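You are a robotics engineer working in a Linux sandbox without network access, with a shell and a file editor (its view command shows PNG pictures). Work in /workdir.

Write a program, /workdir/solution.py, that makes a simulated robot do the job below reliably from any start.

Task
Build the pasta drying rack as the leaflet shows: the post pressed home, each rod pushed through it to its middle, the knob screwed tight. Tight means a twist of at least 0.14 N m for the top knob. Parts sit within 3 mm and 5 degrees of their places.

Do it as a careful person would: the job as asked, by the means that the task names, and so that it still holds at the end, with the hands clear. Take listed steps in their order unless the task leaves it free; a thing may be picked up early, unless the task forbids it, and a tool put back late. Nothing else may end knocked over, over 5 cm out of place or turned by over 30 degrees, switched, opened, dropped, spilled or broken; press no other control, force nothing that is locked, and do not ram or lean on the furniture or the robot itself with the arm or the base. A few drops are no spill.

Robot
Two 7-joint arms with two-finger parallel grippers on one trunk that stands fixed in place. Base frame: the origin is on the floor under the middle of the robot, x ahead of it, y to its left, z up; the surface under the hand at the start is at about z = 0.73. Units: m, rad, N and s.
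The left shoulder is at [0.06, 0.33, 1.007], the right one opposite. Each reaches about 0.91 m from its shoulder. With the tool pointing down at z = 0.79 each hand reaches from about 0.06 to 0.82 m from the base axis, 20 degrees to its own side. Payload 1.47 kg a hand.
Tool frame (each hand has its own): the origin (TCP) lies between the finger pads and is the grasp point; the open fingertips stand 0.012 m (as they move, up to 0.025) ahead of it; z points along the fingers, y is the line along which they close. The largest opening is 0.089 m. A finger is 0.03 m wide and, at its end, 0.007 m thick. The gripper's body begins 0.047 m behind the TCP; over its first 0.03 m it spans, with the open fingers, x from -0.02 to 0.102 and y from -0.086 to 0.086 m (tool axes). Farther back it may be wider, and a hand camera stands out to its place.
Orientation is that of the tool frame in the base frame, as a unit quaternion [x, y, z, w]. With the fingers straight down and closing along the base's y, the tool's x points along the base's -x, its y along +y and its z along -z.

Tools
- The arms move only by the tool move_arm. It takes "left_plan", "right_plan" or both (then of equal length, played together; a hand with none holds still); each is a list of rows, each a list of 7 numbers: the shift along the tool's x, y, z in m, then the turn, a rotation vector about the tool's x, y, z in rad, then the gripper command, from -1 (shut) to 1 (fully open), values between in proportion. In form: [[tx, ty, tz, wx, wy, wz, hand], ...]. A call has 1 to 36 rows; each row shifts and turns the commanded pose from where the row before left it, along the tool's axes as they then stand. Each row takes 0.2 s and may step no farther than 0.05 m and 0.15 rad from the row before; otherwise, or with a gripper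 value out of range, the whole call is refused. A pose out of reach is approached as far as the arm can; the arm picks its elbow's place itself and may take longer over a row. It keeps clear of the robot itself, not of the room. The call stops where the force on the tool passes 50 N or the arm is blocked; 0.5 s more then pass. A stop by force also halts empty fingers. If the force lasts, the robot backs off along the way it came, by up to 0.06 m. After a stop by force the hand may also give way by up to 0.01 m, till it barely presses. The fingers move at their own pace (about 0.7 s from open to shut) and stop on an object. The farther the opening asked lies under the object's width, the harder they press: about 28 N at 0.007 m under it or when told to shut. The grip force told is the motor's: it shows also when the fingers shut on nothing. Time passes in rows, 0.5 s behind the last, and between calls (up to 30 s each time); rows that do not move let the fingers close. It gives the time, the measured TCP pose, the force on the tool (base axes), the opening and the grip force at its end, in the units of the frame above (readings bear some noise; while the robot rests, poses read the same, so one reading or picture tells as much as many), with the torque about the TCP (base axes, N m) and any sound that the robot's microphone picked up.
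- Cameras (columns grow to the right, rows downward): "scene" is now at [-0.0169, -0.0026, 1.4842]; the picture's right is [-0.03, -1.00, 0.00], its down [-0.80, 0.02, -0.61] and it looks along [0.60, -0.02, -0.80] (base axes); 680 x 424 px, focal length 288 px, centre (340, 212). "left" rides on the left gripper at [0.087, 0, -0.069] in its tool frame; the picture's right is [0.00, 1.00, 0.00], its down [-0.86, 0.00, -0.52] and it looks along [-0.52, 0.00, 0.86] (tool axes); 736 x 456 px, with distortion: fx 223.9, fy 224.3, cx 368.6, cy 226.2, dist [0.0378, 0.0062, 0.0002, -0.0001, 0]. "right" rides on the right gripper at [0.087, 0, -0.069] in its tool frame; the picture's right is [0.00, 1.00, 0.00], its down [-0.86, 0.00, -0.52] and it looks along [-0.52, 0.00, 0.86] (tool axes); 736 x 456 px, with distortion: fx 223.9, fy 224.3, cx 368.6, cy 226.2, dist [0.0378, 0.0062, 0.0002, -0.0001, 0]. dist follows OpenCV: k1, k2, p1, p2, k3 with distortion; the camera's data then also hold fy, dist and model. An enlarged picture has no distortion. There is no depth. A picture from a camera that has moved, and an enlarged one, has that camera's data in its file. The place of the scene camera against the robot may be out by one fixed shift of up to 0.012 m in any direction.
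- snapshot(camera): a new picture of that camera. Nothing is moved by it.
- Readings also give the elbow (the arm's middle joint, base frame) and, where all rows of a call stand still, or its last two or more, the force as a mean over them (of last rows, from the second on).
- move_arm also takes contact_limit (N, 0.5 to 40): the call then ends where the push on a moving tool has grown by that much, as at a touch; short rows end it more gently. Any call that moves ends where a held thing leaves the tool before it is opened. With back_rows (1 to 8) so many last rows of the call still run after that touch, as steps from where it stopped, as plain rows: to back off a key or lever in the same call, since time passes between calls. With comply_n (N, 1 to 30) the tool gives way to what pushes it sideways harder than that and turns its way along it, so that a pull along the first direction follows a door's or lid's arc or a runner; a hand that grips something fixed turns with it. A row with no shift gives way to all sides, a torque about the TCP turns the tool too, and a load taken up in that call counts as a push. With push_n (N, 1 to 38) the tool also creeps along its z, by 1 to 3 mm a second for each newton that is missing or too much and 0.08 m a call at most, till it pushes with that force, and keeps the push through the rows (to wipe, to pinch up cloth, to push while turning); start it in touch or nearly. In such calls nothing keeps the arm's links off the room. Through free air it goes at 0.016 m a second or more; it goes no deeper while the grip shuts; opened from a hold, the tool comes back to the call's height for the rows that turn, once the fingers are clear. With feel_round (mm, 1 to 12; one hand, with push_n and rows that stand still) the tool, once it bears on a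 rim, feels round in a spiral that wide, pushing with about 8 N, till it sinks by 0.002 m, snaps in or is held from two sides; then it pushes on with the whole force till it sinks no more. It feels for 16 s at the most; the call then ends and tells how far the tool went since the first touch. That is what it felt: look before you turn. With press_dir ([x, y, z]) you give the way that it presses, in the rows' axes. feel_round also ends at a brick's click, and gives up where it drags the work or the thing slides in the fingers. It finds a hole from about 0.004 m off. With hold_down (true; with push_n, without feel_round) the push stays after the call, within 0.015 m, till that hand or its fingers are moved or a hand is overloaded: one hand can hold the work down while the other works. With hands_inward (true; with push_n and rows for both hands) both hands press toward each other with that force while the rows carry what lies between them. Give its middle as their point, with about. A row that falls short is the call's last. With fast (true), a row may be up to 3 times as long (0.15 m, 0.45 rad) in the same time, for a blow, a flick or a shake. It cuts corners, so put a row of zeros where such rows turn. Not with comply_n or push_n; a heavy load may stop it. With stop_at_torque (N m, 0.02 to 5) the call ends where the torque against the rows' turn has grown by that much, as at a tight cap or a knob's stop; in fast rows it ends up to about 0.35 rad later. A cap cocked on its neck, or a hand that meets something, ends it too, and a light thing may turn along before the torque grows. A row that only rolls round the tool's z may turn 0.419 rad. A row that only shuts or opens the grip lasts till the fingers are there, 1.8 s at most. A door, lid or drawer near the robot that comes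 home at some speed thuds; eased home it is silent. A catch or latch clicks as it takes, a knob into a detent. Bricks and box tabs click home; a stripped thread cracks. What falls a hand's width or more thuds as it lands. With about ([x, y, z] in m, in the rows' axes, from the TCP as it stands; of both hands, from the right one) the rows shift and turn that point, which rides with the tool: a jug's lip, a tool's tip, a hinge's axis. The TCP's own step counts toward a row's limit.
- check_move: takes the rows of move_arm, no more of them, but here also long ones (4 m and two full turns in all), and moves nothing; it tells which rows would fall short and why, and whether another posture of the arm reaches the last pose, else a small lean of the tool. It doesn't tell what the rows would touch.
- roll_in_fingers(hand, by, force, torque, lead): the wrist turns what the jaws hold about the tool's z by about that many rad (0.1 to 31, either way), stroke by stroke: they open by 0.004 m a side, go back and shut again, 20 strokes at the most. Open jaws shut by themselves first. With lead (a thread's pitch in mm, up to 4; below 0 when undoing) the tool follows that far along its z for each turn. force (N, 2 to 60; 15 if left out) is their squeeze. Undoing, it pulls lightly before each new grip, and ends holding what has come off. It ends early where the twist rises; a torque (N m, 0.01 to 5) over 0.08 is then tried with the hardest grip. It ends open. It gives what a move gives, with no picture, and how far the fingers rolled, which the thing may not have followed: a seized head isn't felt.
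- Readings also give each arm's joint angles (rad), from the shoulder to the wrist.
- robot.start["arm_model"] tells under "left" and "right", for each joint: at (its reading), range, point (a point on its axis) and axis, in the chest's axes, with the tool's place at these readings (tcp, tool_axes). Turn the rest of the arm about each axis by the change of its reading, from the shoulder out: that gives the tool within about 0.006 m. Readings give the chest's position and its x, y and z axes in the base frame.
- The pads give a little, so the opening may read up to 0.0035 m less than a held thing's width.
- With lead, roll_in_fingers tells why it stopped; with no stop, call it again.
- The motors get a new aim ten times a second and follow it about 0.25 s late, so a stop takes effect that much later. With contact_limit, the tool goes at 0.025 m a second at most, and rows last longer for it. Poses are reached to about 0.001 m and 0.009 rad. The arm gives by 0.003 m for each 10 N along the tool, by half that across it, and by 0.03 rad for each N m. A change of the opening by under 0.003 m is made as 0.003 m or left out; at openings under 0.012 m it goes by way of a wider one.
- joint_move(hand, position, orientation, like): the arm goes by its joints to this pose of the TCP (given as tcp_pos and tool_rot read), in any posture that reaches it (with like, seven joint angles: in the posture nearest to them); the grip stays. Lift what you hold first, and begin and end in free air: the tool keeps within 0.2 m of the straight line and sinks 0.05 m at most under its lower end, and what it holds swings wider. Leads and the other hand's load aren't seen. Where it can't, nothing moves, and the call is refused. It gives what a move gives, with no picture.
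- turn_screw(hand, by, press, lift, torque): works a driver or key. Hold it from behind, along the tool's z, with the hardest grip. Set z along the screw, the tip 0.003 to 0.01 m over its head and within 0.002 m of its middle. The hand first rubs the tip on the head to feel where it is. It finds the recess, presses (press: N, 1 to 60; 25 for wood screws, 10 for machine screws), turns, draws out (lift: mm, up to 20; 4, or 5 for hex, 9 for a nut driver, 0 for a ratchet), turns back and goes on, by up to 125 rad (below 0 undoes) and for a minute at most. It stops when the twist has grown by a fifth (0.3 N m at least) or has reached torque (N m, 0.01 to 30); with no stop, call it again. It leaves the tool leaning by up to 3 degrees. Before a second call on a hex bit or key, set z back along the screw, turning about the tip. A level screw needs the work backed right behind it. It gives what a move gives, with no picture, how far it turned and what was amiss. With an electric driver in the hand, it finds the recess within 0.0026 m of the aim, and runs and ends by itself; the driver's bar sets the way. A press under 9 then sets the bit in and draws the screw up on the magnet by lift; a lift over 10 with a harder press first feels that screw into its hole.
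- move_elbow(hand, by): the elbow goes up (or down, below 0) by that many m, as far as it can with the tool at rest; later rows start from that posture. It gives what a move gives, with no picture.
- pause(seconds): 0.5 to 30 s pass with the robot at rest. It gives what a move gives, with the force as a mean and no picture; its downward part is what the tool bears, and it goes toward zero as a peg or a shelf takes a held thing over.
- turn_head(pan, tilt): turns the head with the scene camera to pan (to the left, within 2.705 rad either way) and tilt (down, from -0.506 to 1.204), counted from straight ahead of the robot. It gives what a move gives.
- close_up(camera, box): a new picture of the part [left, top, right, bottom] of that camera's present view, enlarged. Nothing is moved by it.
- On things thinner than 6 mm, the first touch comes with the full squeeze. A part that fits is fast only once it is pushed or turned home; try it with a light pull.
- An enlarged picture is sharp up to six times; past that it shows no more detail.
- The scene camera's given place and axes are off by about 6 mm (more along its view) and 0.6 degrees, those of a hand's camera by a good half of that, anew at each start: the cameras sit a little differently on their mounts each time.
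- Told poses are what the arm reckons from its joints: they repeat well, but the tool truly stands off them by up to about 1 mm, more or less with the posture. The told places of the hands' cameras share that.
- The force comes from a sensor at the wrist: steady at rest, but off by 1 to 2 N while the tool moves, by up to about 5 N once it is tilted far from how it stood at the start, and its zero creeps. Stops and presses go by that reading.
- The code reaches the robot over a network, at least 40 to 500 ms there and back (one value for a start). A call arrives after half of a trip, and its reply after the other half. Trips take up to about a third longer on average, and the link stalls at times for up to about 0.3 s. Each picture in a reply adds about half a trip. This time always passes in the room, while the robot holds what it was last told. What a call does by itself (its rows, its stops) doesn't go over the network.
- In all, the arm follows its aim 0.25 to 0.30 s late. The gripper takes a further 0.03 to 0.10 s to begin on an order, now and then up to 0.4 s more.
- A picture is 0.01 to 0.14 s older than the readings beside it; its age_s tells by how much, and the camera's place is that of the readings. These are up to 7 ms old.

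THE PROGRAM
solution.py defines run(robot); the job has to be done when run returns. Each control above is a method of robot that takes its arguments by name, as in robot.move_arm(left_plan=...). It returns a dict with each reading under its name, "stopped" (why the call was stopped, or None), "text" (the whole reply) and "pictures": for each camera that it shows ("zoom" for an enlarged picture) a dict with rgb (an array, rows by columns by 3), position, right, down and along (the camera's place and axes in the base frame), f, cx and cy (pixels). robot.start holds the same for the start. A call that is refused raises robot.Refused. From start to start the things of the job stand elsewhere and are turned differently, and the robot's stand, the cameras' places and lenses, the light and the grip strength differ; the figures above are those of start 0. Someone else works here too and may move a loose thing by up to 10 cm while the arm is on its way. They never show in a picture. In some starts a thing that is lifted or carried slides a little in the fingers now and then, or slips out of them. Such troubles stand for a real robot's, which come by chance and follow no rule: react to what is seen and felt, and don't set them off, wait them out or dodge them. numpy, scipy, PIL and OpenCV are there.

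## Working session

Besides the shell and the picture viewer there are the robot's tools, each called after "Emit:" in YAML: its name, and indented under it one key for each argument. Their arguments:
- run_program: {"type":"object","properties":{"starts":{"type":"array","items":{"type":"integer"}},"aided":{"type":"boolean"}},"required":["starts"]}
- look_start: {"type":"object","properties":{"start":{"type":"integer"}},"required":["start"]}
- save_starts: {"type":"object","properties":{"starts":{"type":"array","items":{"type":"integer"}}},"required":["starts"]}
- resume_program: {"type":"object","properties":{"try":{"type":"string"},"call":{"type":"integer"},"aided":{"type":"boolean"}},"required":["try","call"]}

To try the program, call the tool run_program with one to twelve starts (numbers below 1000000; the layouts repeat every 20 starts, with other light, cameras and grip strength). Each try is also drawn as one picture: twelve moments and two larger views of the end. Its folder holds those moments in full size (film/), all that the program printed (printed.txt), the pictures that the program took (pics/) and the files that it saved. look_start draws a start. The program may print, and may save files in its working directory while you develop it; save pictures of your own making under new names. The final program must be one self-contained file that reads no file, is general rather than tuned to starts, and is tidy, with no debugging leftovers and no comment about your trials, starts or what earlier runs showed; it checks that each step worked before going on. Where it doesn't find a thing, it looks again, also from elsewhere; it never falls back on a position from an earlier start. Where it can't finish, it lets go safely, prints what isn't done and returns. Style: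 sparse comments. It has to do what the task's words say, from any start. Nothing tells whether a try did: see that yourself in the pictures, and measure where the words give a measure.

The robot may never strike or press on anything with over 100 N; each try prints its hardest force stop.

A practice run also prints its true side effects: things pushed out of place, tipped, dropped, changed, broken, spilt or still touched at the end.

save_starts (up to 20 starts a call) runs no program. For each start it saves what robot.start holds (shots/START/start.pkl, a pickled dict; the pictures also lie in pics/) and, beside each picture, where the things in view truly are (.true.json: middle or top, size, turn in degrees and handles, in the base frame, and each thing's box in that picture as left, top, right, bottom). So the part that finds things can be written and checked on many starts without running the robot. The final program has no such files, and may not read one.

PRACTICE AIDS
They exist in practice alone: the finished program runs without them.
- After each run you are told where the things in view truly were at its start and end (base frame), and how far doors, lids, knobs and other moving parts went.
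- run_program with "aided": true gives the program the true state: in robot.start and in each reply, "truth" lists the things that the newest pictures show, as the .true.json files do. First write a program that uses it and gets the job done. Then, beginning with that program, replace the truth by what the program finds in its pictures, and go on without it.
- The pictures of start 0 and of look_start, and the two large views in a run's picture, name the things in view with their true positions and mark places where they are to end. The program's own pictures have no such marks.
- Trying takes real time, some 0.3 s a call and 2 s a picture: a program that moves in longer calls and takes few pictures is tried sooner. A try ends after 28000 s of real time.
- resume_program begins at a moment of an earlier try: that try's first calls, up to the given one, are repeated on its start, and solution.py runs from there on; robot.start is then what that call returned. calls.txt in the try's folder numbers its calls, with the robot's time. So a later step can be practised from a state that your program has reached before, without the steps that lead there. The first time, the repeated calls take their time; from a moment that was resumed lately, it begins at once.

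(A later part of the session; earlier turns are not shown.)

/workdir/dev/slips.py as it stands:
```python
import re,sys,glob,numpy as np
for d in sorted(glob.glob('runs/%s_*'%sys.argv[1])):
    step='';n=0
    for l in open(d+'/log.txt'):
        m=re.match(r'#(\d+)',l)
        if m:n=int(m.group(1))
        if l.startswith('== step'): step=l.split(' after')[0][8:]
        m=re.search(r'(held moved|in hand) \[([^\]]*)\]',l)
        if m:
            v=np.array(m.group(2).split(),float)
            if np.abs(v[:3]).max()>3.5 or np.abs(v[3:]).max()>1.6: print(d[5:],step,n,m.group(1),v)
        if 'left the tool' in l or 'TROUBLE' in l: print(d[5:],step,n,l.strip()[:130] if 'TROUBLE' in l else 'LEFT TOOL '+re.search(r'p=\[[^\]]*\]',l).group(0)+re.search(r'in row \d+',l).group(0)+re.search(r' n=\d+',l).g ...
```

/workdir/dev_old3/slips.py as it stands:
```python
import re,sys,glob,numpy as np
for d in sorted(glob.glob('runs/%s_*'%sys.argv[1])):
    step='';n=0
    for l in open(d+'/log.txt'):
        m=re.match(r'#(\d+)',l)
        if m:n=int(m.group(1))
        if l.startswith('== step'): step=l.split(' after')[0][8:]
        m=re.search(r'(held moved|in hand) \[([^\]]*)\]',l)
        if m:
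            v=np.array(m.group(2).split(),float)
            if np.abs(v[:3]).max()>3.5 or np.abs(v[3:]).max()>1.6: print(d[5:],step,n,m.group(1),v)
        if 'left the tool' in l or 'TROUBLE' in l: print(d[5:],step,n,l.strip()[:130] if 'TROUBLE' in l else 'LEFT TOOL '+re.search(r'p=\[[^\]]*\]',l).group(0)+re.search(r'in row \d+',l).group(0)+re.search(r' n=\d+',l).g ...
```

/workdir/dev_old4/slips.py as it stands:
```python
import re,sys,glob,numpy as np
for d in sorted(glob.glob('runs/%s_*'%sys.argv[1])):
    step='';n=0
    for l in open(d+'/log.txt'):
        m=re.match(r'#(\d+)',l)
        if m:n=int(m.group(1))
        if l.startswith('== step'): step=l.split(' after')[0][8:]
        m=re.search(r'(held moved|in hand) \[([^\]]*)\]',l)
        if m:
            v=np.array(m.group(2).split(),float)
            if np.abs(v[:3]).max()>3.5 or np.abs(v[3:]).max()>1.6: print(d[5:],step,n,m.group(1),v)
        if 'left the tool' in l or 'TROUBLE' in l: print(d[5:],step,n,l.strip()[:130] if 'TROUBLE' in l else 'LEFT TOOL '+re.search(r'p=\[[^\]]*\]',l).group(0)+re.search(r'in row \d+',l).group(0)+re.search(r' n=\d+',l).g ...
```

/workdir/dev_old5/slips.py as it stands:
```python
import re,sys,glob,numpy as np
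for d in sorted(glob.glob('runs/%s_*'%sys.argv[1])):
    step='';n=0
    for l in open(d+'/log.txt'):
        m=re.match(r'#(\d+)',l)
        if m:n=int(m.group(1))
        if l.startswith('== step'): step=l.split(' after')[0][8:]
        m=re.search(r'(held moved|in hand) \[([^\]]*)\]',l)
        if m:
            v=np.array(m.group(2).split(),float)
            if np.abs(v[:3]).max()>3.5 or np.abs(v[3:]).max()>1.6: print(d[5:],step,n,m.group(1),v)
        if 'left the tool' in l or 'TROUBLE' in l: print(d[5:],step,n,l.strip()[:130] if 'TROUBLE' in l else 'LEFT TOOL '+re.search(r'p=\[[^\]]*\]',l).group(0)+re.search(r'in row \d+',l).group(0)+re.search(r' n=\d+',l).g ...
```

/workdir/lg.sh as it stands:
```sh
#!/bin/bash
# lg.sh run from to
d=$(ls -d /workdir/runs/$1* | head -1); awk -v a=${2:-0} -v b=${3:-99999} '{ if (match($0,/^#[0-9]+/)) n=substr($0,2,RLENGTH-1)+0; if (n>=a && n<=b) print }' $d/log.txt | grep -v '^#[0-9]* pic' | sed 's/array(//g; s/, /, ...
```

```bash
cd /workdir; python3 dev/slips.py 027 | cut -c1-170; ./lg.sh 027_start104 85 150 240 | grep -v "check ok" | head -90
```

```text
027_start100 0 lay the lower foot 26 in hand [-0.9  -3.99 -0.04  0.33  0.28  0.14]
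027_start100 11 rod 8 538 held moved [ 9.000e-02  2.500e-01 -1.427e+01  1.200e-01  1.700e-01  1.000e-02]
027_start101 6 rod 3 275 held moved [ 2.600e-01  2.300e-01  1.397e+01  8.000e-02 -1.000e-02  2.000e-02]
027_start102 0 lay the lower foot 26 in hand [-0.68 -4.94 -0.27  0.04 -0.22 -0.5 ]
027_start102 0 lay the lower foot 73 TROUBLE in calibrate the lower foot moved while it was looked at
027_start102 0 lay the lower foot 97 in hand [-1.33 -2.87 -2.95  0.06 -1.82 -0.46]
027_start102 4 rod 1 257 held moved [ 0.08 -0.97  0.7   3.19 -0.05  0.01]
027_start102 7 rod 4 398 LEFT TOOL p=[0.6329, 0.1077, 0.9875]in row 10 n=28
027_start102 7 rod 4 398 TROUBLE in travel the left hand fell short by 0.077 m (stopped in row 10 (left hand): the held thing left the tool; the commanded 
027_start102 7 rod 4 450 TROUBLE in travel the left hand found no way
027_start102 7 rod 4 484 held moved [-0.35 -2.22 -3.52 -2.14 -0.15 -0.05]
027_start102 8 rod 5 545 TROUBLE in travel the left hand found no way
027_start102 8 rod 5 586 TROUBLE in travel the left hand found no way
027_start102 8 rod 5 626 TROUBLE in travel the left hand found no way
027_start102 12 rod 9 831 TROUBLE in travel the left hand found no way
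027_start102 12 rod 9 850 TROUBLE in travel the left hand found no way
027_start102 12 rod 9 862 TROUBLE in travel the left hand found no way
027_start102 12 rod 9 880 TROUBLE in travel the left hand found no way
027_start102 12 rod 9 898 TROUBLE in travel the left hand found no way
027_start102 12 rod 9 916 TROUBLE in travel the left hand found no way
027_start102 12 rod 9 934 TROUBLE in travel the left hand found no way
027_start102 12 rod 9 934 TROUBLE in pick no rod could be picked up
027_start102 12 rod 9 970 TROUBLE in travel the left hand found no way
027_start102 12 rod 9 989 TROUBLE in travel the left hand found no way
027_start102 12 rod 9 1007 TROUBLE in travel the left hand found no way
027_start102 12 rod 9 1032 TROUBLE in travel the left hand found no way
027_start102 12 rod 9 1050 TROUBLE in travel the left hand found no way
027_start102 12 rod 9 1068 TROUBLE in travel the left hand found no way
027_start102 12 rod 9 1068 TROUBLE in pick no rod could be picked up
027_start102 12 rod 9 1103 TROUBLE in travel the left hand found no way
027_start102 12 rod 9 1123 TROUBLE in travel the left hand found no way
027_start102 12 rod 9 1141 TROUBLE in travel the left hand found no way
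027_start102 12 rod 9 1166 TROUBLE in travel the left hand found no way
027_start102 12 rod 9 1185 TROUBLE in travel the left hand found no way
027_start102 12 rod 9 1203 TROUBLE in travel the left hand found no way
027_start102 12 rod 9 1203 TROUBLE in pick no rod could be picked up
027_start102 12 rod 9 1238 TROUBLE in travel the left hand found no way
027_start102 12 rod 9 1257 TROUBLE in travel the left hand found no way
027_start102 12 rod 9 1283 TROUBLE in travel the left hand found no way
027_start102 12 rod 9 1302 TROUBLE in travel the left hand found no way
027_start102 12 rod 9 1321 TROUBLE in travel the left hand found no way
027_start102 12 rod 9 1321 TROUBLE in pick no rod could be picked up
027_start102 12 rod 9 1357 TROUBLE in travel the left hand found no way
027_start102 12 rod 9 1376 TROUBLE in travel the left hand found no way
027_start102 12 rod 9 1397 TROUBLE in travel the left hand found no way
027_start102 12 rod 9 1416 TROUBLE in travel the left hand found no way
027_start102 12 rod 9 1434 TROUBLE in travel the left hand found no way
027_start102 12 rod 9 1452 TROUBLE in travel the left hand found no way
027_start102 12 rod 9 1452 TROUBLE in pick no rod could be picked up
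027_start102 12 rod 9 1488 TROUBLE in travel the left hand found no way
027_start102 12 rod 9 1507 TROUBLE in travel the left hand found no way
027_start102 12 rod 9 1530 TROUBLE in travel the left hand found no way
027_start102 12 rod 9 1553 TROUBLE in travel the left hand found no way
027_start102 12 rod 9 1571 TROUBLE in travel the left hand found no way
027_start102 12 rod 9 1590 TROUBLE in travel the left hand found no way
027_start102 12 rod 9 1590 TROUBLE in pick no rod could be picked up
027_start102 12 rod 9 1625 TROUBLE in travel the left hand found no way
027_start102 12 rod 9 1644 TROUBLE in travel the left hand found no way
027_start102 12 rod 9 1663 TROUBLE in travel the left hand found no way
027_start102 12 rod 9 1681 TROUBLE in travel the left hand found no way
027_start102 12 rod 9 1704 TROUBLE in travel the left hand found no way
027_start102 12 rod 9 1722 TROUBLE in travel the left hand found no way
027_start102 12 rod 9 1740 TROUBLE in travel the left hand found no way
027_start102 12 rod 9 1740 TROUBLE in pick no rod could be picked up
027_start104 1 fit the cross foot 85 LEFT TOOL p=[0.6225, -0.4372, 0.8458]in row 10 n=25
027_start104 1 fit the cross foot 85 TROUBLE in travel the right hand fell short by 0.248 m (stopped in row 10 (right hand): the held thing left the tool; the commande
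027_start104 1 fit the cross foot 121 TROUBLE in travel the right hand found no way
027_start104 1 fit the cross foot 129 TROUBLE in travel the right hand found no way
027_start104 1 fit the cross foot 137 TROUBLE in travel the right hand found no way
027_start104 1 fit the cross foot 146 TROUBLE in pick no cross foot could be picked up
027_start104 1 fit the cross foot 181 TROUBLE in travel the right hand found no way
027_start104 1 fit the cross foot 189 TROUBLE in travel the right hand found no way
027_start104 1 fit the cross foot 197 TROUBLE in travel the right hand found no way
027_start104 1 fit the cross foot 205 TROUBLE in pick no cross foot could be picked up
027_start104 1 fit the cross foot 240 TROUBLE in travel the right hand found no way
027_start104 1 fit the cross foot 248 TROUBLE in travel the right hand found no way
027_start104 1 fit the cross foot 256 TROUBLE in travel the right hand found no way
027_start104 1 fit the cross foot 264 TROUBLE in pick no cross foot could be picked up
027_start104 1 fit the cross foot 299 TROUBLE in travel the right hand found no way
027_start104 1 fit the cross foot 308 TROUBLE in travel the right hand found no way
027_start104 1 fit the cross foot 316 TROUBLE in travel the right hand found no way
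027_start104 1 fit the cross foot 324 TROUBLE in travel the right hand found no way
027_start104 1 fit the cross foot 324 TROUBLE in pick no cross foot could be picked up
027_start104 1 fit the cross foot 360 TROUBLE in travel the right hand found no way
027_start104 1 fit the cross foot 370 TROUBLE in travel the right hand found no way
027_start104 1 fit the cross foot 378 TROUBLE in travel the right hand found no way
027_start104 1 fit the cross foot 386 TROUBLE in pick no cross foot could be picked up
027_start104 1 fit the cross foot 422 TROUBLE in travel the right hand found no way
027_start104 1 fit the cross foot 432 TROUBLE in travel the right hand found no way
027_start104 1 fit the cross foot 440 TROUBLE in travel the right hand found no way
027_start104 1 fit the cross foot 448 TROUBLE in travel the right hand found no way
027_start104 1 fit the cross foot 448 TROUBLE in pick no cross foot could be picked up
027_start105 0 lay the lower foot 26 in hand [-0.33 -3.53 -0.11  0.73  0.01  0.11]
027_start105 10 rod 7 484 held moved [  0.79   0.77 -11.48  -0.19  -0.07   0.06]
027_start105 12 rod 9 579 held moved [  0.47   0.04 -19.78  -0.49   0.03   0.04]
027_start106 12 rod 9 584 held moved [-0.01  0.36 -0.18  1.73  0.25  0.  ]
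027_start107 2 stand the post in the feet 118 in hand [-0.05 -7.8   0.7  -2.82 -0.01 -0.31]
027_start107 2 stand the post in the feet 124 held moved [ 0.58  0.42 -2.14  0.31 -0.5   2.36]
027_start107 7 rod 4 315 held moved [0.25 0.67 0.96 4.12 0.12 0.02]
027_start107 7 rod 4 319 held moved [-0.17 -3.15 -0.34  2.58 -0.09 -0.03]
027_start108 4 rod 1 183 held moved [-0.22 -1.22 -0.67  3.73  0.18 -0.02]
027_start109 0 lay the lower foot 25 in hand [ 5.79  0.31 -0.99  1.58  2.66 -0.77]
027_start111 1 fit the cross foot 87 in hand [-0.76 -0.29 -3.71  0.44  3.68 -0.07]
027_start111 6 rod 3 273 held moved [-0.07 -0.91 -1.62  1.86 -0.23 -0.01]
#85 t=113.0 R n=25 p=[0.6225,-0.4372,0.8458] F=[-0.4,1.1,-0.4] T=[-0.14,-0.08,0.0] op=0.0/21.3 q=[2.0,-1.0,-1.9,1.7,-0.9,1.2,-0.1] ey=-0.54 ['stopped in row 10 (right hand): the held thing left the tool; the commanded pose is now the measur
 TROUBLE in travel the right hand fell short by 0.248 m (stopped in row 10 (right hand): the held thing left the tool; the commanded pose is now the measured one)
#86 t=114.0 pause L n=0 seconds=0.5 p=[0.39,0.4499,1.0502] F=[-0.38,0.14,-0.08] T=[0.01,-0.04,0.0] op=0.0888/0.1 q=[0.8,-0.7,-0.8,2.2,-0.5,1.5,0.2] ey=0.48 
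#86 t=114.0 pause R n=0 seconds=0.5 p=[0.6224,-0.4369,0.8457] F=[-0.14,0.33,-0.14] T=[-0.03,-0.02,0.0] op=0.0/21.3 q=[2.0,-1.0,-1.9,1.7,-0.9,1.2,-0.1] ey=-0.54 
#87 t=115.1 pause L n=0 seconds=0.5 p=[0.39,0.4499,1.0502] F=[-0.4,0.14,-0.08] T=[-0.02,-0.05,0.0] op=0.0888/0.0 q=[0.8,-0.7,-0.8,2.2,-0.5,1.5,0.2] ey=0.48 
#87 t=115.1 pause R n=0 seconds=0.5 p=[0.6224,-0.4369,0.8458] F=[-0.17,0.31,-0.1] T=[-0.05,-0.07,0.0] op=0.0/20.8 q=[2.0,-1.0,-1.9,1.7,-0.9,1.2,-0.1] ey=-0.54 
#88 t=116.1 R n=1 p=[0.6224,-0.4369,0.8457] F=[-0.2,0.3,-0.08] T=[-0.04,-0.04,0.0] op=0.02/0.1 q=[2.0,-1.0,-1.9,1.7,-0.9,1.2,-0.1] ey=-0.54 
#89 t=117.2 R n=2 p=[0.6225,-0.4436,0.9058] F=[-0.2,0.1,0.2] T=[0.0,-0.04,-0.01] op=0.02/0.0 q=[2.0,-0.9,-1.8,1.6,-0.8,1.3,-0.1] ey=-0.53 
#91 t=119.9 R n=10 p=[0.3902,-0.4487,1.0507] F=[0.1,0.5,-0.2] T=[-0.07,0.02,0.0] op=0.02/0.0 q=[0.9,-0.9,-0.9,2.2,-0.6,1.6,0.3] ey=-0.52 
 find rack [ 550.48 -158.3 730.12 0.02 -0.04 -4.44]
 d006 rack [[0.89]]
 recognise cross foot far [ 0.6791 -0.4621 0.754 ] axis [0. 0. 1.] share 0.88
 recognise cross foot far [ 0.6799 -0.4626 0.7531] axis [-0. 0.01 1. ] share 0.86
#98 t=125.7 R n=7 p=[0.579,-0.4587,0.9308] F=[-0.2,0.5,-0.1] T=[-0.08,-0.05,-0.02] op=0.0888/0.1 q=[1.4,-0.7,-1.6,2.2,-1.0,0.7,0.4] ey=-0.53 
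 recognise cross foot hand [ 0.676 -0.4591 0.7526] axis [-0. 0. 1.] share 0.92
 examine cross foot ([ 675.99,-459.15, 737.62, -0.1 , 0.05, 178.98]),[ 0.676 ,-0.4591, 0.7526]))
#102 t=128.5 R n=5 p=[0.6291,-0.4598,0.8329] F=[0.0,0.0,0.3] T=[-0.01,-0.01,0.02] op=0.0888/0.0 q=[2.1,-0.9,-2.0,1.7,-0.9,1.2,0.3] ey=-0.52 
#103 t=129.5 R n=2 p=[0.631,-0.458,0.8348] F=[0.0,0.2,-0.1] T=[-0.03,-0.01,0.0] op=0.0888/0.1 q=[2.1,-0.9,-2.0,1.7,-0.9,1.2,0.3] ey=-0.52 
#105 t=132.5 R n=4 contact_limit=6 p=[0.6319,-0.4582,0.7919] F=[-1.1,-0.4,2.0] T=[0.06,0.02,0.05] op=0.0888/0.2 q=[2.1,-1.0,-2.1,1.7,-1.0,1.1,0.3] ey=-0.53 ['stopped in row 3 (right hand): touch']
#106 t=133.3 R n=1 p=[0.632,-0.4579,0.7921] F=[-0.86,-0.48,2.08] T=[0.07,0.01,0.05] op=0.0892/0.8 q=[2.1,-1.0,-2.1,1.7,-1.0,1.1,0.3] ey=-0.53 
#107 t=134.3 R n=2 p=[0.631,-0.4588,0.8504] F=[0.0,0.3,-0.3] T=[-0.05,0.0,0.0] op=0.0888/0.1 q=[2.1,-0.9,-2.0,1.6,-0.9,1.2,0.3] ey=-0.52 
 take False [ 631.26 -458.32 764.96 -179.83 1.58 -0.04]
 d007 bad_take [[0.92],[0.94]]
#109 t=136.0 R n=5 p=[0.5776,-0.454,0.932] F=[-0.2,0.7,-0.3] T=[-0.09,-0.05,-0.04] op=0.0888/0.0 q=[1.4,-0.7,-1.6,2.2,-1.0,0.7,0.4] ey=-0.52 
 recognise cross foot hand [ 0.676 -0.4592 0.7526] axis [-0. -0.01 1. ] share 0.95
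 examine cross foot ([ 676.02,-459.06, 737.56, -0.13, -1.04, 179.01]),[ 0.676 ,-0.4592, 0.7526]))
#113 t=143.0 R n=26 p=[0.7209,-0.4607,0.8333] F=[0.1,0.4,-0.1] T=[-0.06,0.0,0.01] op=0.0888/0.1 q=[2.4,-1.3,-1.8,1.1,-1.2,1.5,-2.9] ey=-0.50 
#115 t=146.0 R n=4 contact_limit=6 p=[0.7203,-0.4598,0.7914] F=[-1.0,-0.3,1.6] T=[0.03,0.04,0.06] op=0.0888/0.1 q=[2.3,-1.3,-1.9,1.1,-1.2,1.4,-2.9] ey=-0.50 ['stopped in row 4 (right hand): touch']
#116 t=146.8 R n=1 p=[0.7204,-0.4596,0.7915] F=[-0.85,-0.37,1.37] T=[0.02,0.01,0.06] op=0.0888/0.8 q=[2.3,-1.3,-1.9,1.1,-1.2,1.4,-2.9] ey=-0.50 
#117 t=147.8 R n=2 p=[0.72,-0.4605,0.8504] F=[0.2,0.0,-0.3] T=[-0.01,0.03,-0.01] op=0.0888/0.1 q=[2.3,-1.3,-1.8,1.1,-1.2,1.5,-2.9] ey=-0.50 
 take False [ 721.1 -460.01 765.62 1.51 179.72 1.11]
 d008 bad_take [[0.93],[0.95]]
#119 t=153.7 R n=26 p=[0.5778,-0.4542,0.9306] F=[0.0,0.4,-0.2] T=[-0.05,-0.03,-0.03] op=0.0888/0.0 q=[1.4,-0.6,-1.6,2.2,-1.0,0.7,0.4] ey=-0.51 
 recognise cross foot hand [ 0.6763 -0.4589 0.7526] axis [-0. -0.01 1. ] share 0.94
 examine cross foot ([ 676.36,-458.81, 737.63, -0.06, -0.86, 179.03]),[ 0.6763,-0.4589, 0.7526]))
 TROUBLE in travel the right hand found no way
#123 t=157.5 R n=10 p=[0.4,-0.379,1.0684] F=[0.1,0.4,0.0] T=[-0.06,0.0,-0.01] op=0.0888/0.0 q=[0.8,-1.1,-0.6,2.5,-0.8,1.2,0.5] ey=-0.53 
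 recognise cross foot far [ 0.6767 -0.4588 0.7498] axis [-0. -0.01 1. ] share 0.90
#127 t=160.7 R n=7 p=[0.5788,-0.453,0.9282] F=[0.1,0.2,-0.2] T=[-0.03,-0.01,-0.02] op=0.0888/0.1 q=[1.4,-0.7,-1.6,2.2,-1.0,0.7,0.4] ey=-0.51 
 recognise cross foot hand [ 0.6762 -0.459 0.7526] axis [-0. -0. 1.] share 0.94
 examine cross foot ([ 676.2 ,-458.98, 737.56, -0.03, -0.04, 179.03]),[ 0.6762,-0.459 , 0.7526]))
 TROUBLE in travel the right hand found no way
#131 t=164.7 R n=7 p=[0.5202,-0.499,1.0688] F=[-0.1,0.1,-0.3] T=[-0.01,-0.04,0.0] op=0.0888/0.1 q=[1.0,-0.8,-1.1,2.1,-0.8,1.1,0.2] ey=-0.53 
 recognise cross foot far [ 0.6759 -0.4585 0.7524] axis [ 0. -0.01 1. ] share 0.95
#135 t=168.4 R n=5 p=[0.5788,-0.4531,0.9309] F=[-0.1,0.3,-0.3] T=[-0.04,-0.04,-0.01] op=0.0888/0.1 q=[1.4,-0.7,-1.6,2.2,-1.0,0.7,0.4] ey=-0.52 
 recognise cross foot hand [ 0.6761 -0.4589 0.7526] axis [-0. -0.02 1. ] share 0.94
 examine cross foot ([ 676.11,-458.64, 737.65, -0.09, -1.71, 179.08]),[ 0.6761,-0.4589, 0.7526]))
 TROUBLE in travel the right hand found no way
#139 t=173.3 R n=15 p=[0.2804,-0.2486,1.067] F=[0.0,0.3,-0.4] T=[-0.04,-0.03,-0.02] op=0.0888/0.1 q=[0.9,-1.3,-0.1,2.7,-0.5,1.4,0.9] ey=-0.55 
#140 t=174.3 R n=2 p=[0.2807,-0.2499,1.0702] F=[-0.1,0.5,-0.4] T=[-0.07,-0.04,-0.03] op=0.0888/0.1 q=[0.9,-1.3,-0.1,2.7,-0.5,1.4,0.8] ey=-0.55 
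 recognise cross foot far [ 0.5457 -0.4515 0.7521] axis [0.04 0.98 0.21] share 0.41
 d009
#144 t=178.7 R n=9 p=[0.4696,-0.4483,0.9412] F=[0.0,0.5,-0.1] T=[-0.08,0.0,-0.02] op=0.0888/0.0 q=[1.0,-0.9,-1.2,2.4,-1.0,1.0,0.5] ey=-0.54 
 recognise cross foot hand [ 0.6039 -0.4574 0.7468] axis [-0.13 -0. 0.99] share 0.41
 d010
 examine cross foot None
 TROUBLE in pick no cross foot could be picked up
#147 t=181.7 pause L n=0 seconds=0.5 p=[0.39,0.4499,1.0502] F=[-0.34,-0.07,-0.13] T=[0.02,-0.05,-0.01] op=0.0888/0.0 q=[0.8,-0.7,-0.8,2.2,-0.5,1.5,0.2] ey=0.48 
#147 t=181.7 pause R n=0 seconds=0.5 p=[0.4705,-0.4486,0.9412] F=[-0.2,0.46,-0.23] T=[-0.06,-0.04,-0.03] op=0.0888/0.0 q=[1.0,-0.9,-1.2,2.4,-1.0,1.0,0.5] ey=-0.54 
#148 t=182.8 pause L n=0 seconds=0.5 p=[0.39,0.4499,1.0502] F=[-0.32,-0.06,-0.13] T=[0.02,-0.06,0.0] op=0.0888/0.1 q=[0.8,-0.7,-0.8,2.2,-0.5,1.5,0.2] ey=0.48 
#148 t=182.8 pause R n=0 seconds=0.5 p=[0.4705,-0.4486,0.9412] F=[-0.19,0.45,-0.26] T=[-0.08,-0.03,-0.03] op=0.0888/0.0 q=[1.0,-0.9,-1.2,2.4,-1.0,1.0,0.5] ey=-0.54 
#149 t=183.6 R n=1 p=[0.4705,-0.4486,0.9412] F=[-0.2,0.45,-0.27] T=[-0.07,-0.06,-0.02] op=0.0888/0.0 q=[1.0,-0.9,-1.2,2.4,-1.0,1.0,0.5] ey=-0.54 
#150 t=184.6 R n=2 p=[0.4517,-0.4479,0.9987] F=[-0.1,0.0,-0.4] T=[-0.03,-0.05,0.0] op=0.0888/0.0 q=[0.9,-0.9,-1.0,2.4,-0.9,1.2,0.4] ey=-0.54 
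```

View /workdir/runs/027_start104/film.png

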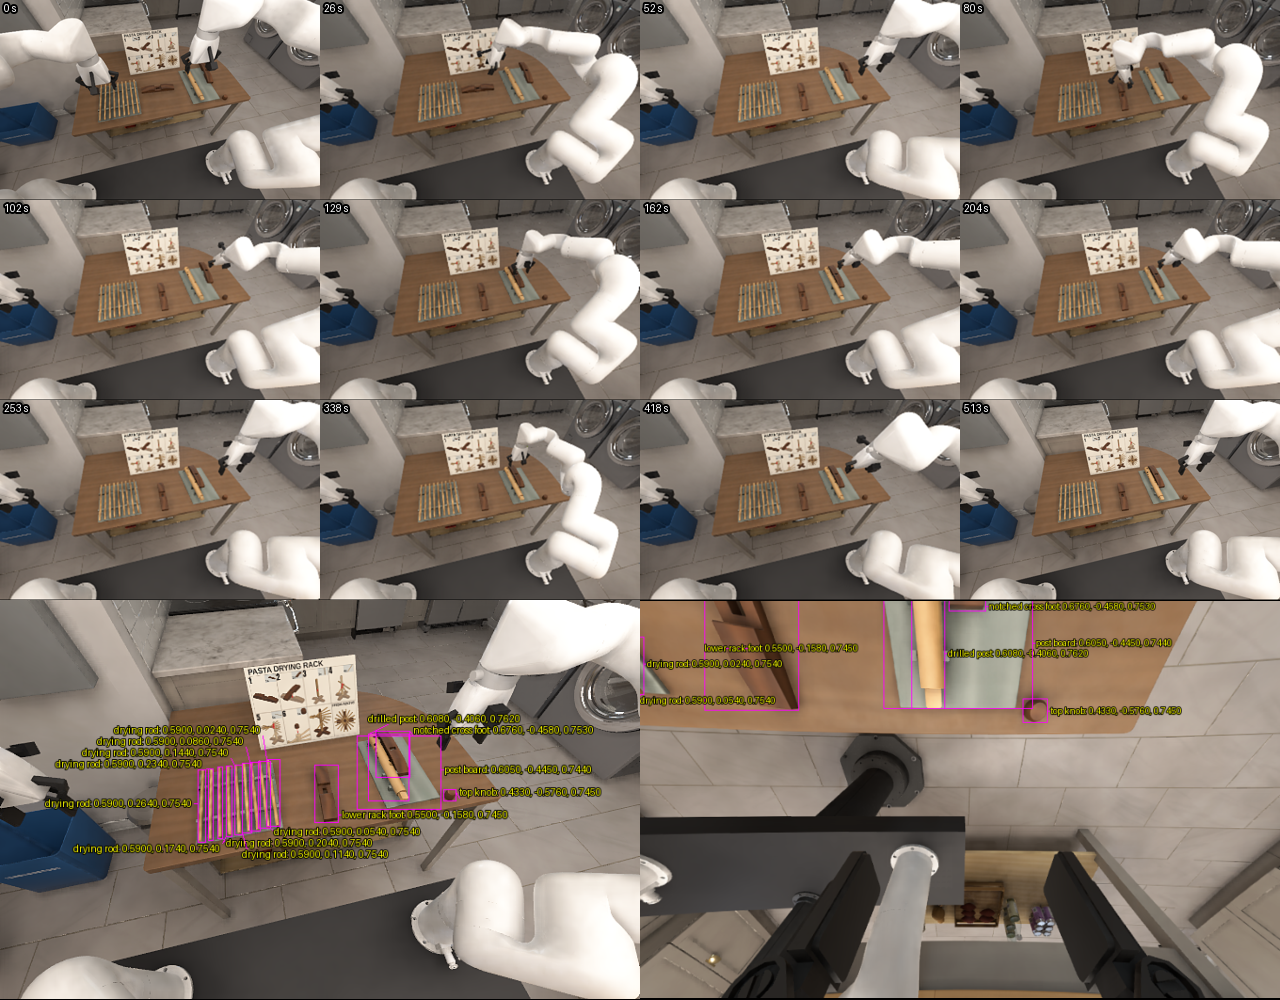

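```bash
cd /workdir; ./lg.sh 027_start102 392 500 200 | grep -v "check ok\|route\|^ d0" | cut -c1-190 | head -120
```

```text
#392 t=613.8 L n=5 contact_limit=6 p=[0.6451,0.1041,0.7775] F=[-0.2,0.0,-0.3] T=[0.03,-0.03,0.0] op=0.0192/0.1 q=[3.0,-1.1,-2.2,1.2,-0.7,1.4,0.7] ey=0.33 
#393 t=615.3 L n=1 p=[0.6451,0.104,0.7779] F=[-0.33,-0.11,-0.34] T=[0.02,-0.06,0.0] op=0.0154/0.1 q=[3.0,-1.1,-2.2,1.2,-0.7,1.4,0.7] ey=0.33 
#394 t=616.5 L n=2 contact_limit=6 p=[0.6442,0.1043,0.7716] F=[-0.2,-0.1,-0.2] T=[0.04,-0.03,0.0] op=0.0154/0.1 q=[3.0,-1.1,-2.2,1.2,-0.7,1.4,0.7] ey=0.33 
#395 t=617.6 L n=1 p=[0.6441,0.1042,0.7719] F=[-0.24,-0.2,-0.21] T=[0.06,0.08,-0.03] op=0.0115/27.7 q=[3.0,-1.1,-2.2,1.2,-0.7,1.4,0.7] ey=0.33 
 take True [643.58 103.24 771.63 179.12 0.22 -17.67]
 held [ -0.47 0.95 16.9 -77.73 77.46 -63.35]
#396 t=618.7 L n=2 p=[0.6443,0.1038,0.7915] F=[-0.2,-0.3,-0.9] T=[0.06,-0.02,-0.01] op=0.0115/28.1 q=[3.0,-1.1,-2.2,1.2,-0.7,1.4,0.7] ey=0.33 
#398 t=622.2 L n=28 p=[0.6329,0.1077,0.9875] F=[-0.2,-0.1,-0.6] T=[0.03,-0.03,0.0] op=0.0/21.1 q=[3.0,-1.0,-2.0,0.9,-0.8,1.8,0.7] ey=0.31 ['heard: thud','stopped in row 10 (left hand): the h
 TROUBLE in travel the left hand fell short by 0.077 m (stopped in row 10 (left hand): the held thing left the tool; the commanded pose is now the measured one)
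#399 t=623.4 pause L n=0 seconds=0.5 p=[0.6329,0.1076,0.9876] F=[-0.15,-0.15,-0.53] T=[0.03,-0.03,0.0] op=0.0/21.3 q=[3.0,-1.0,-2.0,0.9,-0.8,1.8,0.7] ey=0.31 
#399 t=623.4 pause R n=0 seconds=0.5 p=[0.5771,-0.1084,1.0474] F=[0.22,-0.06,0.39] T=[0.03,0.03,0.0] op=0.0358/27.8 q=[0.9,0.3,-0.6,1.4,0.2,1.4,1.8] ey=-0.24 
#400 t=624.8 L n=1 p=[0.6329,0.1077,0.9876] F=[-0.15,-0.16,-0.55] T=[0.06,-0.03,-0.01] op=0.0198/0.0 q=[3.0,-1.0,-2.0,0.9,-0.8,1.8,0.7] ey=0.31 
#401 t=625.8 L n=2 p=[0.6358,0.108,1.0026] F=[-0.4,-0.6,-0.4] T=[0.09,-0.05,-0.02] op=0.0198/0.1 q=[3.1,-1.1,-1.7,0.7,-1.0,2.0,0.8] ey=0.30 ['left hand out of reach,approached as far as the 
#403 t=629.1 L n=12 p=[0.381,0.4496,1.0061] F=[-0.3,-0.2,-0.6] T=[0.05,-0.06,0.0] op=0.0198/0.0 q=[1.3,-1.4,-0.9,2.3,-1.0,1.9,0.6] ey=0.61 
#404 t=630.7 joint_move L n=0 p=[0.3905,0.4502,1.0502] F=[-0.3,-0.6,-0.6] T=[0.11,-0.04,0.0] op=0.0198/0.1 q=[0.9,-0.8,-0.8,2.2,-0.6,1.6,0.2] ey=0.50 
#405 t=631.9 pause L n=0 seconds=0.5 p=[0.3904,0.45,1.0503] F=[-0.32,-0.53,-0.44] T=[0.09,-0.07,0.0] op=0.0198/0.1 q=[0.9,-0.8,-0.8,2.2,-0.6,1.6,0.2] ey=0.50 
#405 t=631.9 pause R n=0 seconds=0.5 p=[0.5771,-0.1085,1.0474] F=[-0.18,0.31,0.31] T=[0.01,0.0,0.02] op=0.0358/27.3 q=[0.9,0.3,-0.6,1.4,0.2,1.4,1.8] ey=-0.24 
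#406 t=633.2 R n=1 p=[0.5771,-0.1084,1.0474] F=[0.08,0.05,0.2] T=[0.02,0.01,0.01] op=0.056/0.0 q=[0.9,0.3,-0.6,1.4,0.2,1.4,1.8] ey=-0.24 
#407 t=634.5 R n=2 p=[0.5764,-0.1088,1.1069] F=[0.0,0.0,0.0] T=[0.02,-0.02,0.0] op=0.056/0.1 q=[0.9,0.4,-0.6,1.2,0.2,1.6,1.8] ey=-0.24 
#409 t=637.8 R n=12 p=[0.3892,-0.4498,1.0499] F=[0.2,0.4,0.2] T=[-0.05,0.0,0.01] op=0.056/0.1 q=[0.8,-0.7,-0.8,2.2,-0.5,1.5,0.1] ey=-0.48 
 find rack [ 578.7 -108.07 730.02 0.07 0.1 116.01]
 recognise rod far [ 0.3786 -0.1866 0.7528] axis [-0.21 0.98 0.01] share 0.12
 recognise rod far [ 0.3506 -0.1979 0.755 ] axis [ 0. 1. -0.01] share 0.51
 recognise rod far [ 0.4046 -0.1985 0.7552] axis [ 0.01 1. -0.01] share 0.49
 recognise rod far [0.3546 0.0818 0.7466] axis [ 0. 1. -0.] share 0.50
#417 t=645.4 L n=16 p=[0.3463,-0.117,0.9491] F=[-0.5,-0.3,-0.2] T=[0.04,-0.09,0.02] op=0.0198/0.0 q=[2.2,0.1,-1.3,2.1,0.5,0.7,-1.0] ey=0.26 
 examine rod None
#420 t=648.1 L n=3 p=[0.3924,-0.105,0.944] F=[-0.1,-0.3,-0.9] T=[-0.01,-0.03,0.0] op=0.0198/0.0 q=[2.0,0.2,-1.2,2.1,0.6,0.7,-1.2] ey=0.24 
 examine rod None
#423 t=652.0 L n=9 p=[0.3551,0.1539,0.9444] F=[-0.3,-0.3,-0.7] T=[0.01,-0.06,0.02] op=0.0198/0.0 q=[1.3,-0.8,-0.9,2.6,-0.4,0.9,-0.8] ey=0.52 
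 recognise rod hand [0.64 0.0739 0.7558] axis [ 1. 0. -0.] share 0.94
#427 t=657.1 L n=13 p=[0.5443,0.0837,0.9429] F=[-0.4,-0.4,-0.6] T=[0.05,-0.09,0.02] op=0.0198/0.2 q=[1.2,0.1,-0.7,2.2,-0.3,0.5,0.7] ey=0.29 
 recognise rod hand [0.6412 0.0729 0.7552] axis [ 1. 0. -0.01] share 0.96
 examine rod ([641.21, 72.93,755.21, 69.47, 69.55, 69.19]),[0.6412,0.0729,0.7552]))
#430 check left hand would fall short: row 11,12 (row 11: joint 7 at its end (1 is at the shoulder); short by 0.042 m and 0.436 rad; another posture of the arm reaches the last pose) 12
#431 check left hand would fall short: row 15,16 (row 15: joint 7 at its end (1 is at the shoulder); short by 0.042 m and 0.436 rad; another posture of the arm reaches the last pose) 16
#432 check left hand would fall short: row 11,12 (row 11: joint 7 at its end (1 is at the shoulder); short by 0.032 m and 0.471 rad; another posture of the arm reaches the last pose) 12
#433 check left hand would fall short: row 15,16 (row 15: joint 7 at its end (1 is at the shoulder); short by 0.032 m and 0.471 rad; another posture of the arm reaches the last pose) 16
#434 check left hand would fall short: row 11,12 (row 11: joint 7 at its end (1 is at the shoulder); short by 0.049 m and 0.471 rad; another posture of the arm reaches the last pose) 12
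#435 check left hand would fall short: row 15,16 (row 15: joint 7 at its end (1 is at the shoulder); short by 0.049 m and 0.471 rad; another posture of the arm reaches the last pose) 16
#437 t=663.4 L n=13 p=[0.3893,0.4497,1.0494] F=[-0.5,-0.5,-0.4] T=[0.08,-0.09,0.0] op=0.0198/0.1 q=[0.9,-0.8,-0.8,2.2,-0.6,1.5,0.2] ey=0.49 
#438 check left hand would fall short: row 11,12 (row 11: joint 7 at its end (1 is at the shoulder); short by 0.042 m and 0.436 rad; another posture of the arm reaches the last pose) 12
#439 check left hand would fall short: row 14,15 (row 14: joint 7 at its end (1 is at the shoulder); short by 0.042 m and 0.436 rad; another posture of the arm reaches the last pose) 15
#440 check left hand would fall short: row 11,12 (row 11: joint 7 at its end (1 is at the shoulder); short by 0.03 m and 0.454 rad; another posture of the arm reaches the last pose) 12
#441 check left hand would fall short: row 14,15 (row 14: joint 7 at its end (1 is at the shoulder); short by 0.032 m and 0.471 rad; another posture of the arm reaches the last pose) 15
#442 check left hand would fall short: row 11,12 (row 11: joint 7 at its end (1 is at the shoulder); short by 0.049 m and 0.471 rad; another posture of the arm reaches the last pose) 12
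#443 check left hand would fall short: row 14,15 (row 14: joint 7 at its end (1 is at the shoulder); short by 0.049 m and 0.471 rad; another posture of the arm reaches the last pose) 15
#444 t=669.3 joint_move L n=0 p=[0.39,0.4499,1.0508] F=[-0.5,-0.1,-0.6] T=[0.04,-0.08,0.0] op=0.0198/0.1 q=[-2.2,0.8,2.3,2.2,-0.6,1.6,0.2] ey=0.50 
#445 check left hand would fall short: row 11,12 (row 11: joint 7 at its end (1 is at the shoulder); short by 0.042 m and 0.436 rad; another posture of the arm reaches the last pose) 12
#446 check left hand would fall short: row 14,15 (row 14: joint 7 at its end (1 is at the shoulder); short by 0.042 m and 0.436 rad; another posture of the arm reaches the last pose) 15
#447 check left hand would fall short: row 11,12 (row 11: joint 7 at its end (1 is at the shoulder); short by 0.03 m and 0.454 rad; another posture of the arm reaches the last pose) 12
#448 check left hand would fall short: row 14,15 (row 14: joint 7 at its end (1 is at the shoulder); short by 0.032 m and 0.471 rad; another posture of the arm reaches the last pose) 15
#449 check left hand would fall short: row 11,12 (row 11: joint 7 at its end (1 is at the shoulder); short by 0.049 m and 0.471 rad; another posture of the arm reaches the last pose) 12
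#450 check left hand would fall short: row 14,15 (row 14: joint 7 at its end (1 is at the shoulder); short by 0.049 m and 0.471 rad; another posture of the arm reaches the last pose) 15
 TROUBLE in travel the left hand found no way
#452 t=672.5 L n=6 p=[0.4007,0.3798,1.0701] F=[-0.3,-0.4,-0.8] T=[0.07,-0.08,0.02] op=0.0198/0.0 q=[-2.4,1.1,2.5,2.5,-0.7,1.2,0.5] ey=0.52 
 recognise rod far [0.5531 0.1043 0.7564] axis [-1. 0.02 -0.09] share 0.94
 recognise rod far [0.6416 0.0651 0.7466] axis [ 1. -0. -0.] share 0.96
 recognise rod far [0.6409 0.2204 0.7505] axis [ 1. -0. -0.] share 0.96
 recognise rod far [0.6409 0.2514 0.7522] axis [1. 0. 0.] share 0.96
#459 t=677.9 L n=9 p=[0.4812,0.1046,0.9534] F=[-0.3,-0.6,-1.0] T=[0.09,-0.1,0.02] op=0.0198/0.1 q=[-1.9,0.2,2.4,2.3,-0.4,0.7,0.8] ey=0.35 
 recognise rod hand [0.5547 0.1036 0.7548] axis [1. 0.01 0.1 ] share 0.96
 examine rod ([554.73,103.59,754.84, 64.75, 65.64, 72.43]),[0.5547,0.1036,0.7548]))
#463 t=681.5 L n=5 p=[0.5647,0.1032,0.8472] F=[-0.5,-0.3,-0.3] T=[0.06,-0.07,-0.01] op=0.0198/0.0 q=[-2.2,-0.6,2.5,1.7,0.4,1.1,0.1] ey=0.19 
#465 t=685.1 L n=4 contact_limit=6 p=[0.5583,0.1031,0.7844] F=[-0.2,-0.2,-0.3] T=[0.05,-0.04,0.0] op=0.0198/0.0 q=[-2.2,-0.7,2.5,1.8,0.5,0.9,0.1] ey=0.18 
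#466 t=686.3 L n=1 p=[0.5583,0.1035,0.7833] F=[-0.22,-0.1,-0.35] T=[0.02,-0.05,0.0] op=0.0147/0.0 q=[-2.2,-0.7,2.5,1.8,0.5,0.9,0.1] ey=0.18 
#467 t=687.4 L n=2 contact_limit=6 p=[0.5574,0.1035,0.7787] F=[-1.3,-0.5,1.8] T=[0.05,-0.02,-0.02] op=0.0147/0.1 q=[-2.2,-0.7,2.5,1.8,0.5,0.9,0.1] ey=0.17 
#468 t=688.5 L n=1 p=[0.5575,0.1033,0.7785] F=[-0.44,-0.51,2.19] T=[0.02,-0.06,0.0] op=0.0122/28.5 q=[-2.2,-0.7,2.5,1.8,0.5,0.9,0.1] ey=0.17 
 take True [556.65 103.6 777.98 179.74 1.22 -8.76]
 held [ -0.83 -0.33 23.15 -77.44 77.76 -63.62]
#469 t=689.7 L n=2 p=[0.5572,0.1035,0.7981] F=[-0.6,0.0,-1.1] T=[0.02,-0.09,-0.01] op=0.0122/27.5 q=[-2.2,-0.6,2.5,1.8,0.5,1.0,0.1] ey=0.18 
#471 t=696.2 L n=28 p=[0.5591,0.1248,0.9941] F=[-0.5,-0.4,-0.8] T=[0.04,-0.07,0.02] op=0.0122/27.5 q=[-1.9,-0.3,2.1,1.8,0.5,1.2,1.7] ey=0.24 
#472 t=697.4 pause L n=0 seconds=0.5 p=[0.5592,0.1248,0.9941] F=[-0.57,-0.36,-0.91] T=[0.05,-0.09,0.02] op=0.0122/28.1 q=[-1.9,-0.3,2.1,1.8,0.5,1.2,1.7] ey=0.24 
#472 t=697.4 pause R n=0 seconds=0.5 p=[0.3893,-0.4498,1.0508] F=[0.0,-0.05,0.39] T=[0.01,0.0,0.0] op=0.056/0.1 q=[0.8,-0.7,-0.8,2.2,-0.5,1.5,0.1] ey=-0.47 
#474 t=701.9 R n=14 p=[0.5797,-0.1077,1.1162] F=[0.4,0.1,0.2] T=[-0.01,0.04,-0.01] op=0.0653/0.1 q=[0.8,0.4,-0.6,1.1,0.2,1.7,1.7] ey=-0.23 
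#475 t=706.3 R n=4 contact_limit=6 p=[0.5795,-0.1074,1.046] F=[-0.3,-0.1,0.4] T=[0.02,-0.07,0.0] op=0.0653/0.1 q=[0.9,0.4,-0.6,1.4,0.2,1.4,1.7] ey=-0.24 
#476 t=707.2 R n=1 contact_limit=6 p=[0.5793,-0.1084,1.0488] F=[0.2,0.1,0.4] T=[0.0,0.0,0.0] op=0.0653/0.1 q=[0.9,0.4,-0.6,1.4,0.2,1.4,1.7] ey=-0.24 
#477 t=708.5 R n=3 contact_limit=8 p=[0.5793,-0.1082,1.0485] F=[0.2,0.02,0.22] T=[0.01,0.03,0.0] op=0.0653/0.2 q=[0.9,0.4,-0.6,1.4,0.2,1.4,1.7] ey=-0.24 
 trim [ 0.36 -0.03 -0.48 0.02 -0.32 0.01]
#478 t=709.9 R n=1 p=[0.5791,-0.1082,1.0485] F=[0.12,-0.01,0.27] T=[0.0,0.01,0.0] op=0.0358/27.8 q=[0.9,0.4,-0.6,1.4,0.2,1.4,1.7] ey=-0.24 
#479 t=711.2 R n=3 p=[0.579,-0.1081,1.0485] F=[-0.4,-0.4,3.1] T=[-0.01,0.08,0.27] op=0.0358/27.9 q=[0.9,0.4,-0.6,1.4,0.2,1.4,1.7] ey=-0.24 
 find rack [ 578.98 -106.98 730.47 0.12 0.23 115.52]
#481 t=714.7 L n=7 contact_limit=5 p=[0.5614,0.0914,0.9642] F=[-0.43,-0.23,-0.78] T=[0.03,-0.09,0.02] op=0.0122/27.9 q=[-1.9,-0.4,2.2,1.8,0.5,1.1,1.7] ey=0.22 
 sight: held moved [-0.35 -2.22 -3.52 -2.14 -0.15 -0.05] rack [ 578.1 -107.2 730.7 0.05 0.16 115.61]
#485 t=717.7 L n=4 contact_limit=5 p=[0.561,0.0782,0.9657] F=[-0.32,-0.18,-1.28] T=[0.0,-0.05,0.01] op=0.0122/27.7 q=[-1.9,-0.4,2.2,1.8,0.6,1.1,1.7] ey=0.22 
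 sight: held moved [ 0.05 0.32 -0.44 -0.03 0.06 0.01] rack [ 578.18 -107.12 730.63 0.08 0.15 115.6 ]
#489 t=720.3 L n=3 contact_limit=8 p=[0.5615,0.0751,0.9657] F=[-0.27,-0.42,-1.01] T=[0.03,-0.05,0.0] op=0.0122/28.0 q=[-1.9,-0.4,2.2,1.8,0.6,1.1,1.7] ey=0.22 
 trim [ 0.45 0.62 -0.16 -0.17 0.02 0.15]
#490 t=725.7 L n=23 contact_limit=3 p=[0.5663,0.0256,0.9655] F=[-0.2,-0.13,-0.7] T=[-0.01,-0.02,0.0] op=0.0122/28.0 q=[-1.9,-0.4,2.3,1.7,0.6,1.1,1.8] ey=0.20 
#491 t=727.2 L n=4 contact_limit=3 p=[0.5665,0.0264,0.9655] F=[0.1,-0.19,-0.63] T=[0.01,0.03,-0.01] op=0.0122/27.7 q=[-1.9,-0.4,2.3,1.7,0.6,1.1,1.8] ey=0.20 
#492 t=728.4 L n=1 p=[0.5664,0.0264,0.9655] F=[0.12,-0.19,-0.43] T=[0.02,0.0,0.0] op=0.0275/0.0 q=[-1.9,-0.4,2.3,1.7,0.6,1.1,1.8] ey=0.20 
#493 t=731.7 L n=13 p=[0.5321,0.2068,1.0214] F=[-0.3,-0.3,-0.8] T=[0.03,-0.05,0.01] op=0.0275/0.1 q=[-1.9,0.1,2.1,2.0,0.1,1.1,2.2] ey=0.36 
 rod offset 3 [ -0.34 -2.71 124.05 1.87 -0.51 -0.01] at [0.5678 0.0165 0.9384] rack [ 577.96 -107.37 730.19 0.12 0.2 115.13] true None
#496 t=734.1 L n=4 p=[0.5515,0.2116,0.9413] F=[-0.2,0.0,-0.2] T=[0.01,-0.06,0.01] op=0.0275/0.1 q=[-2.0,-0.2,2.0,2.0,0.5,1.1,1.5] ey=0.26 
#497 t=738.3 L n=7 contact_limit=6 p=[0.5574,0.1411,0.9424] F=[-0.4,-0.48,-0.65] T=[0.04,-0.08,0.01] op=0.0275/0.0 q=[-1.9,-0.3,2.1,1.9,0.6,1.1,1.6] ey=0.24 
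#498 t=739.8 L n=4 contact_limit=6 p=[0.5558,0.1428,0.9425] F=[-0.39,-0.34,-0.65] T=[0.04,-0.06,0.01] op=0.0275/0.1 q=[-1.9,-0.3,2.1,1.9,0.5,1.1,1.6] ey=0.24 
#499 t=741.2 L n=1 p=[0.5558,0.1429,0.9425] F=[-0.23,-0.45,-0.71] T=[0.07,-0.06,0.06] op=0.0115/27.5 q=[-1.9,-0.3,2.1,1.9,0.5,1.1,1.6] ey=0.24 
#500 t=743.3 L n=7 p=[0.5564,0.1431,0.9494] F=[-0.33,-0.51,-0.92] T=[0.09,-0.04,-0.01] op=0.0115/28.2 q=[-1.9,-0.3,2.1,1.9,0.5,1.1,1.6] ey=0.24 
```

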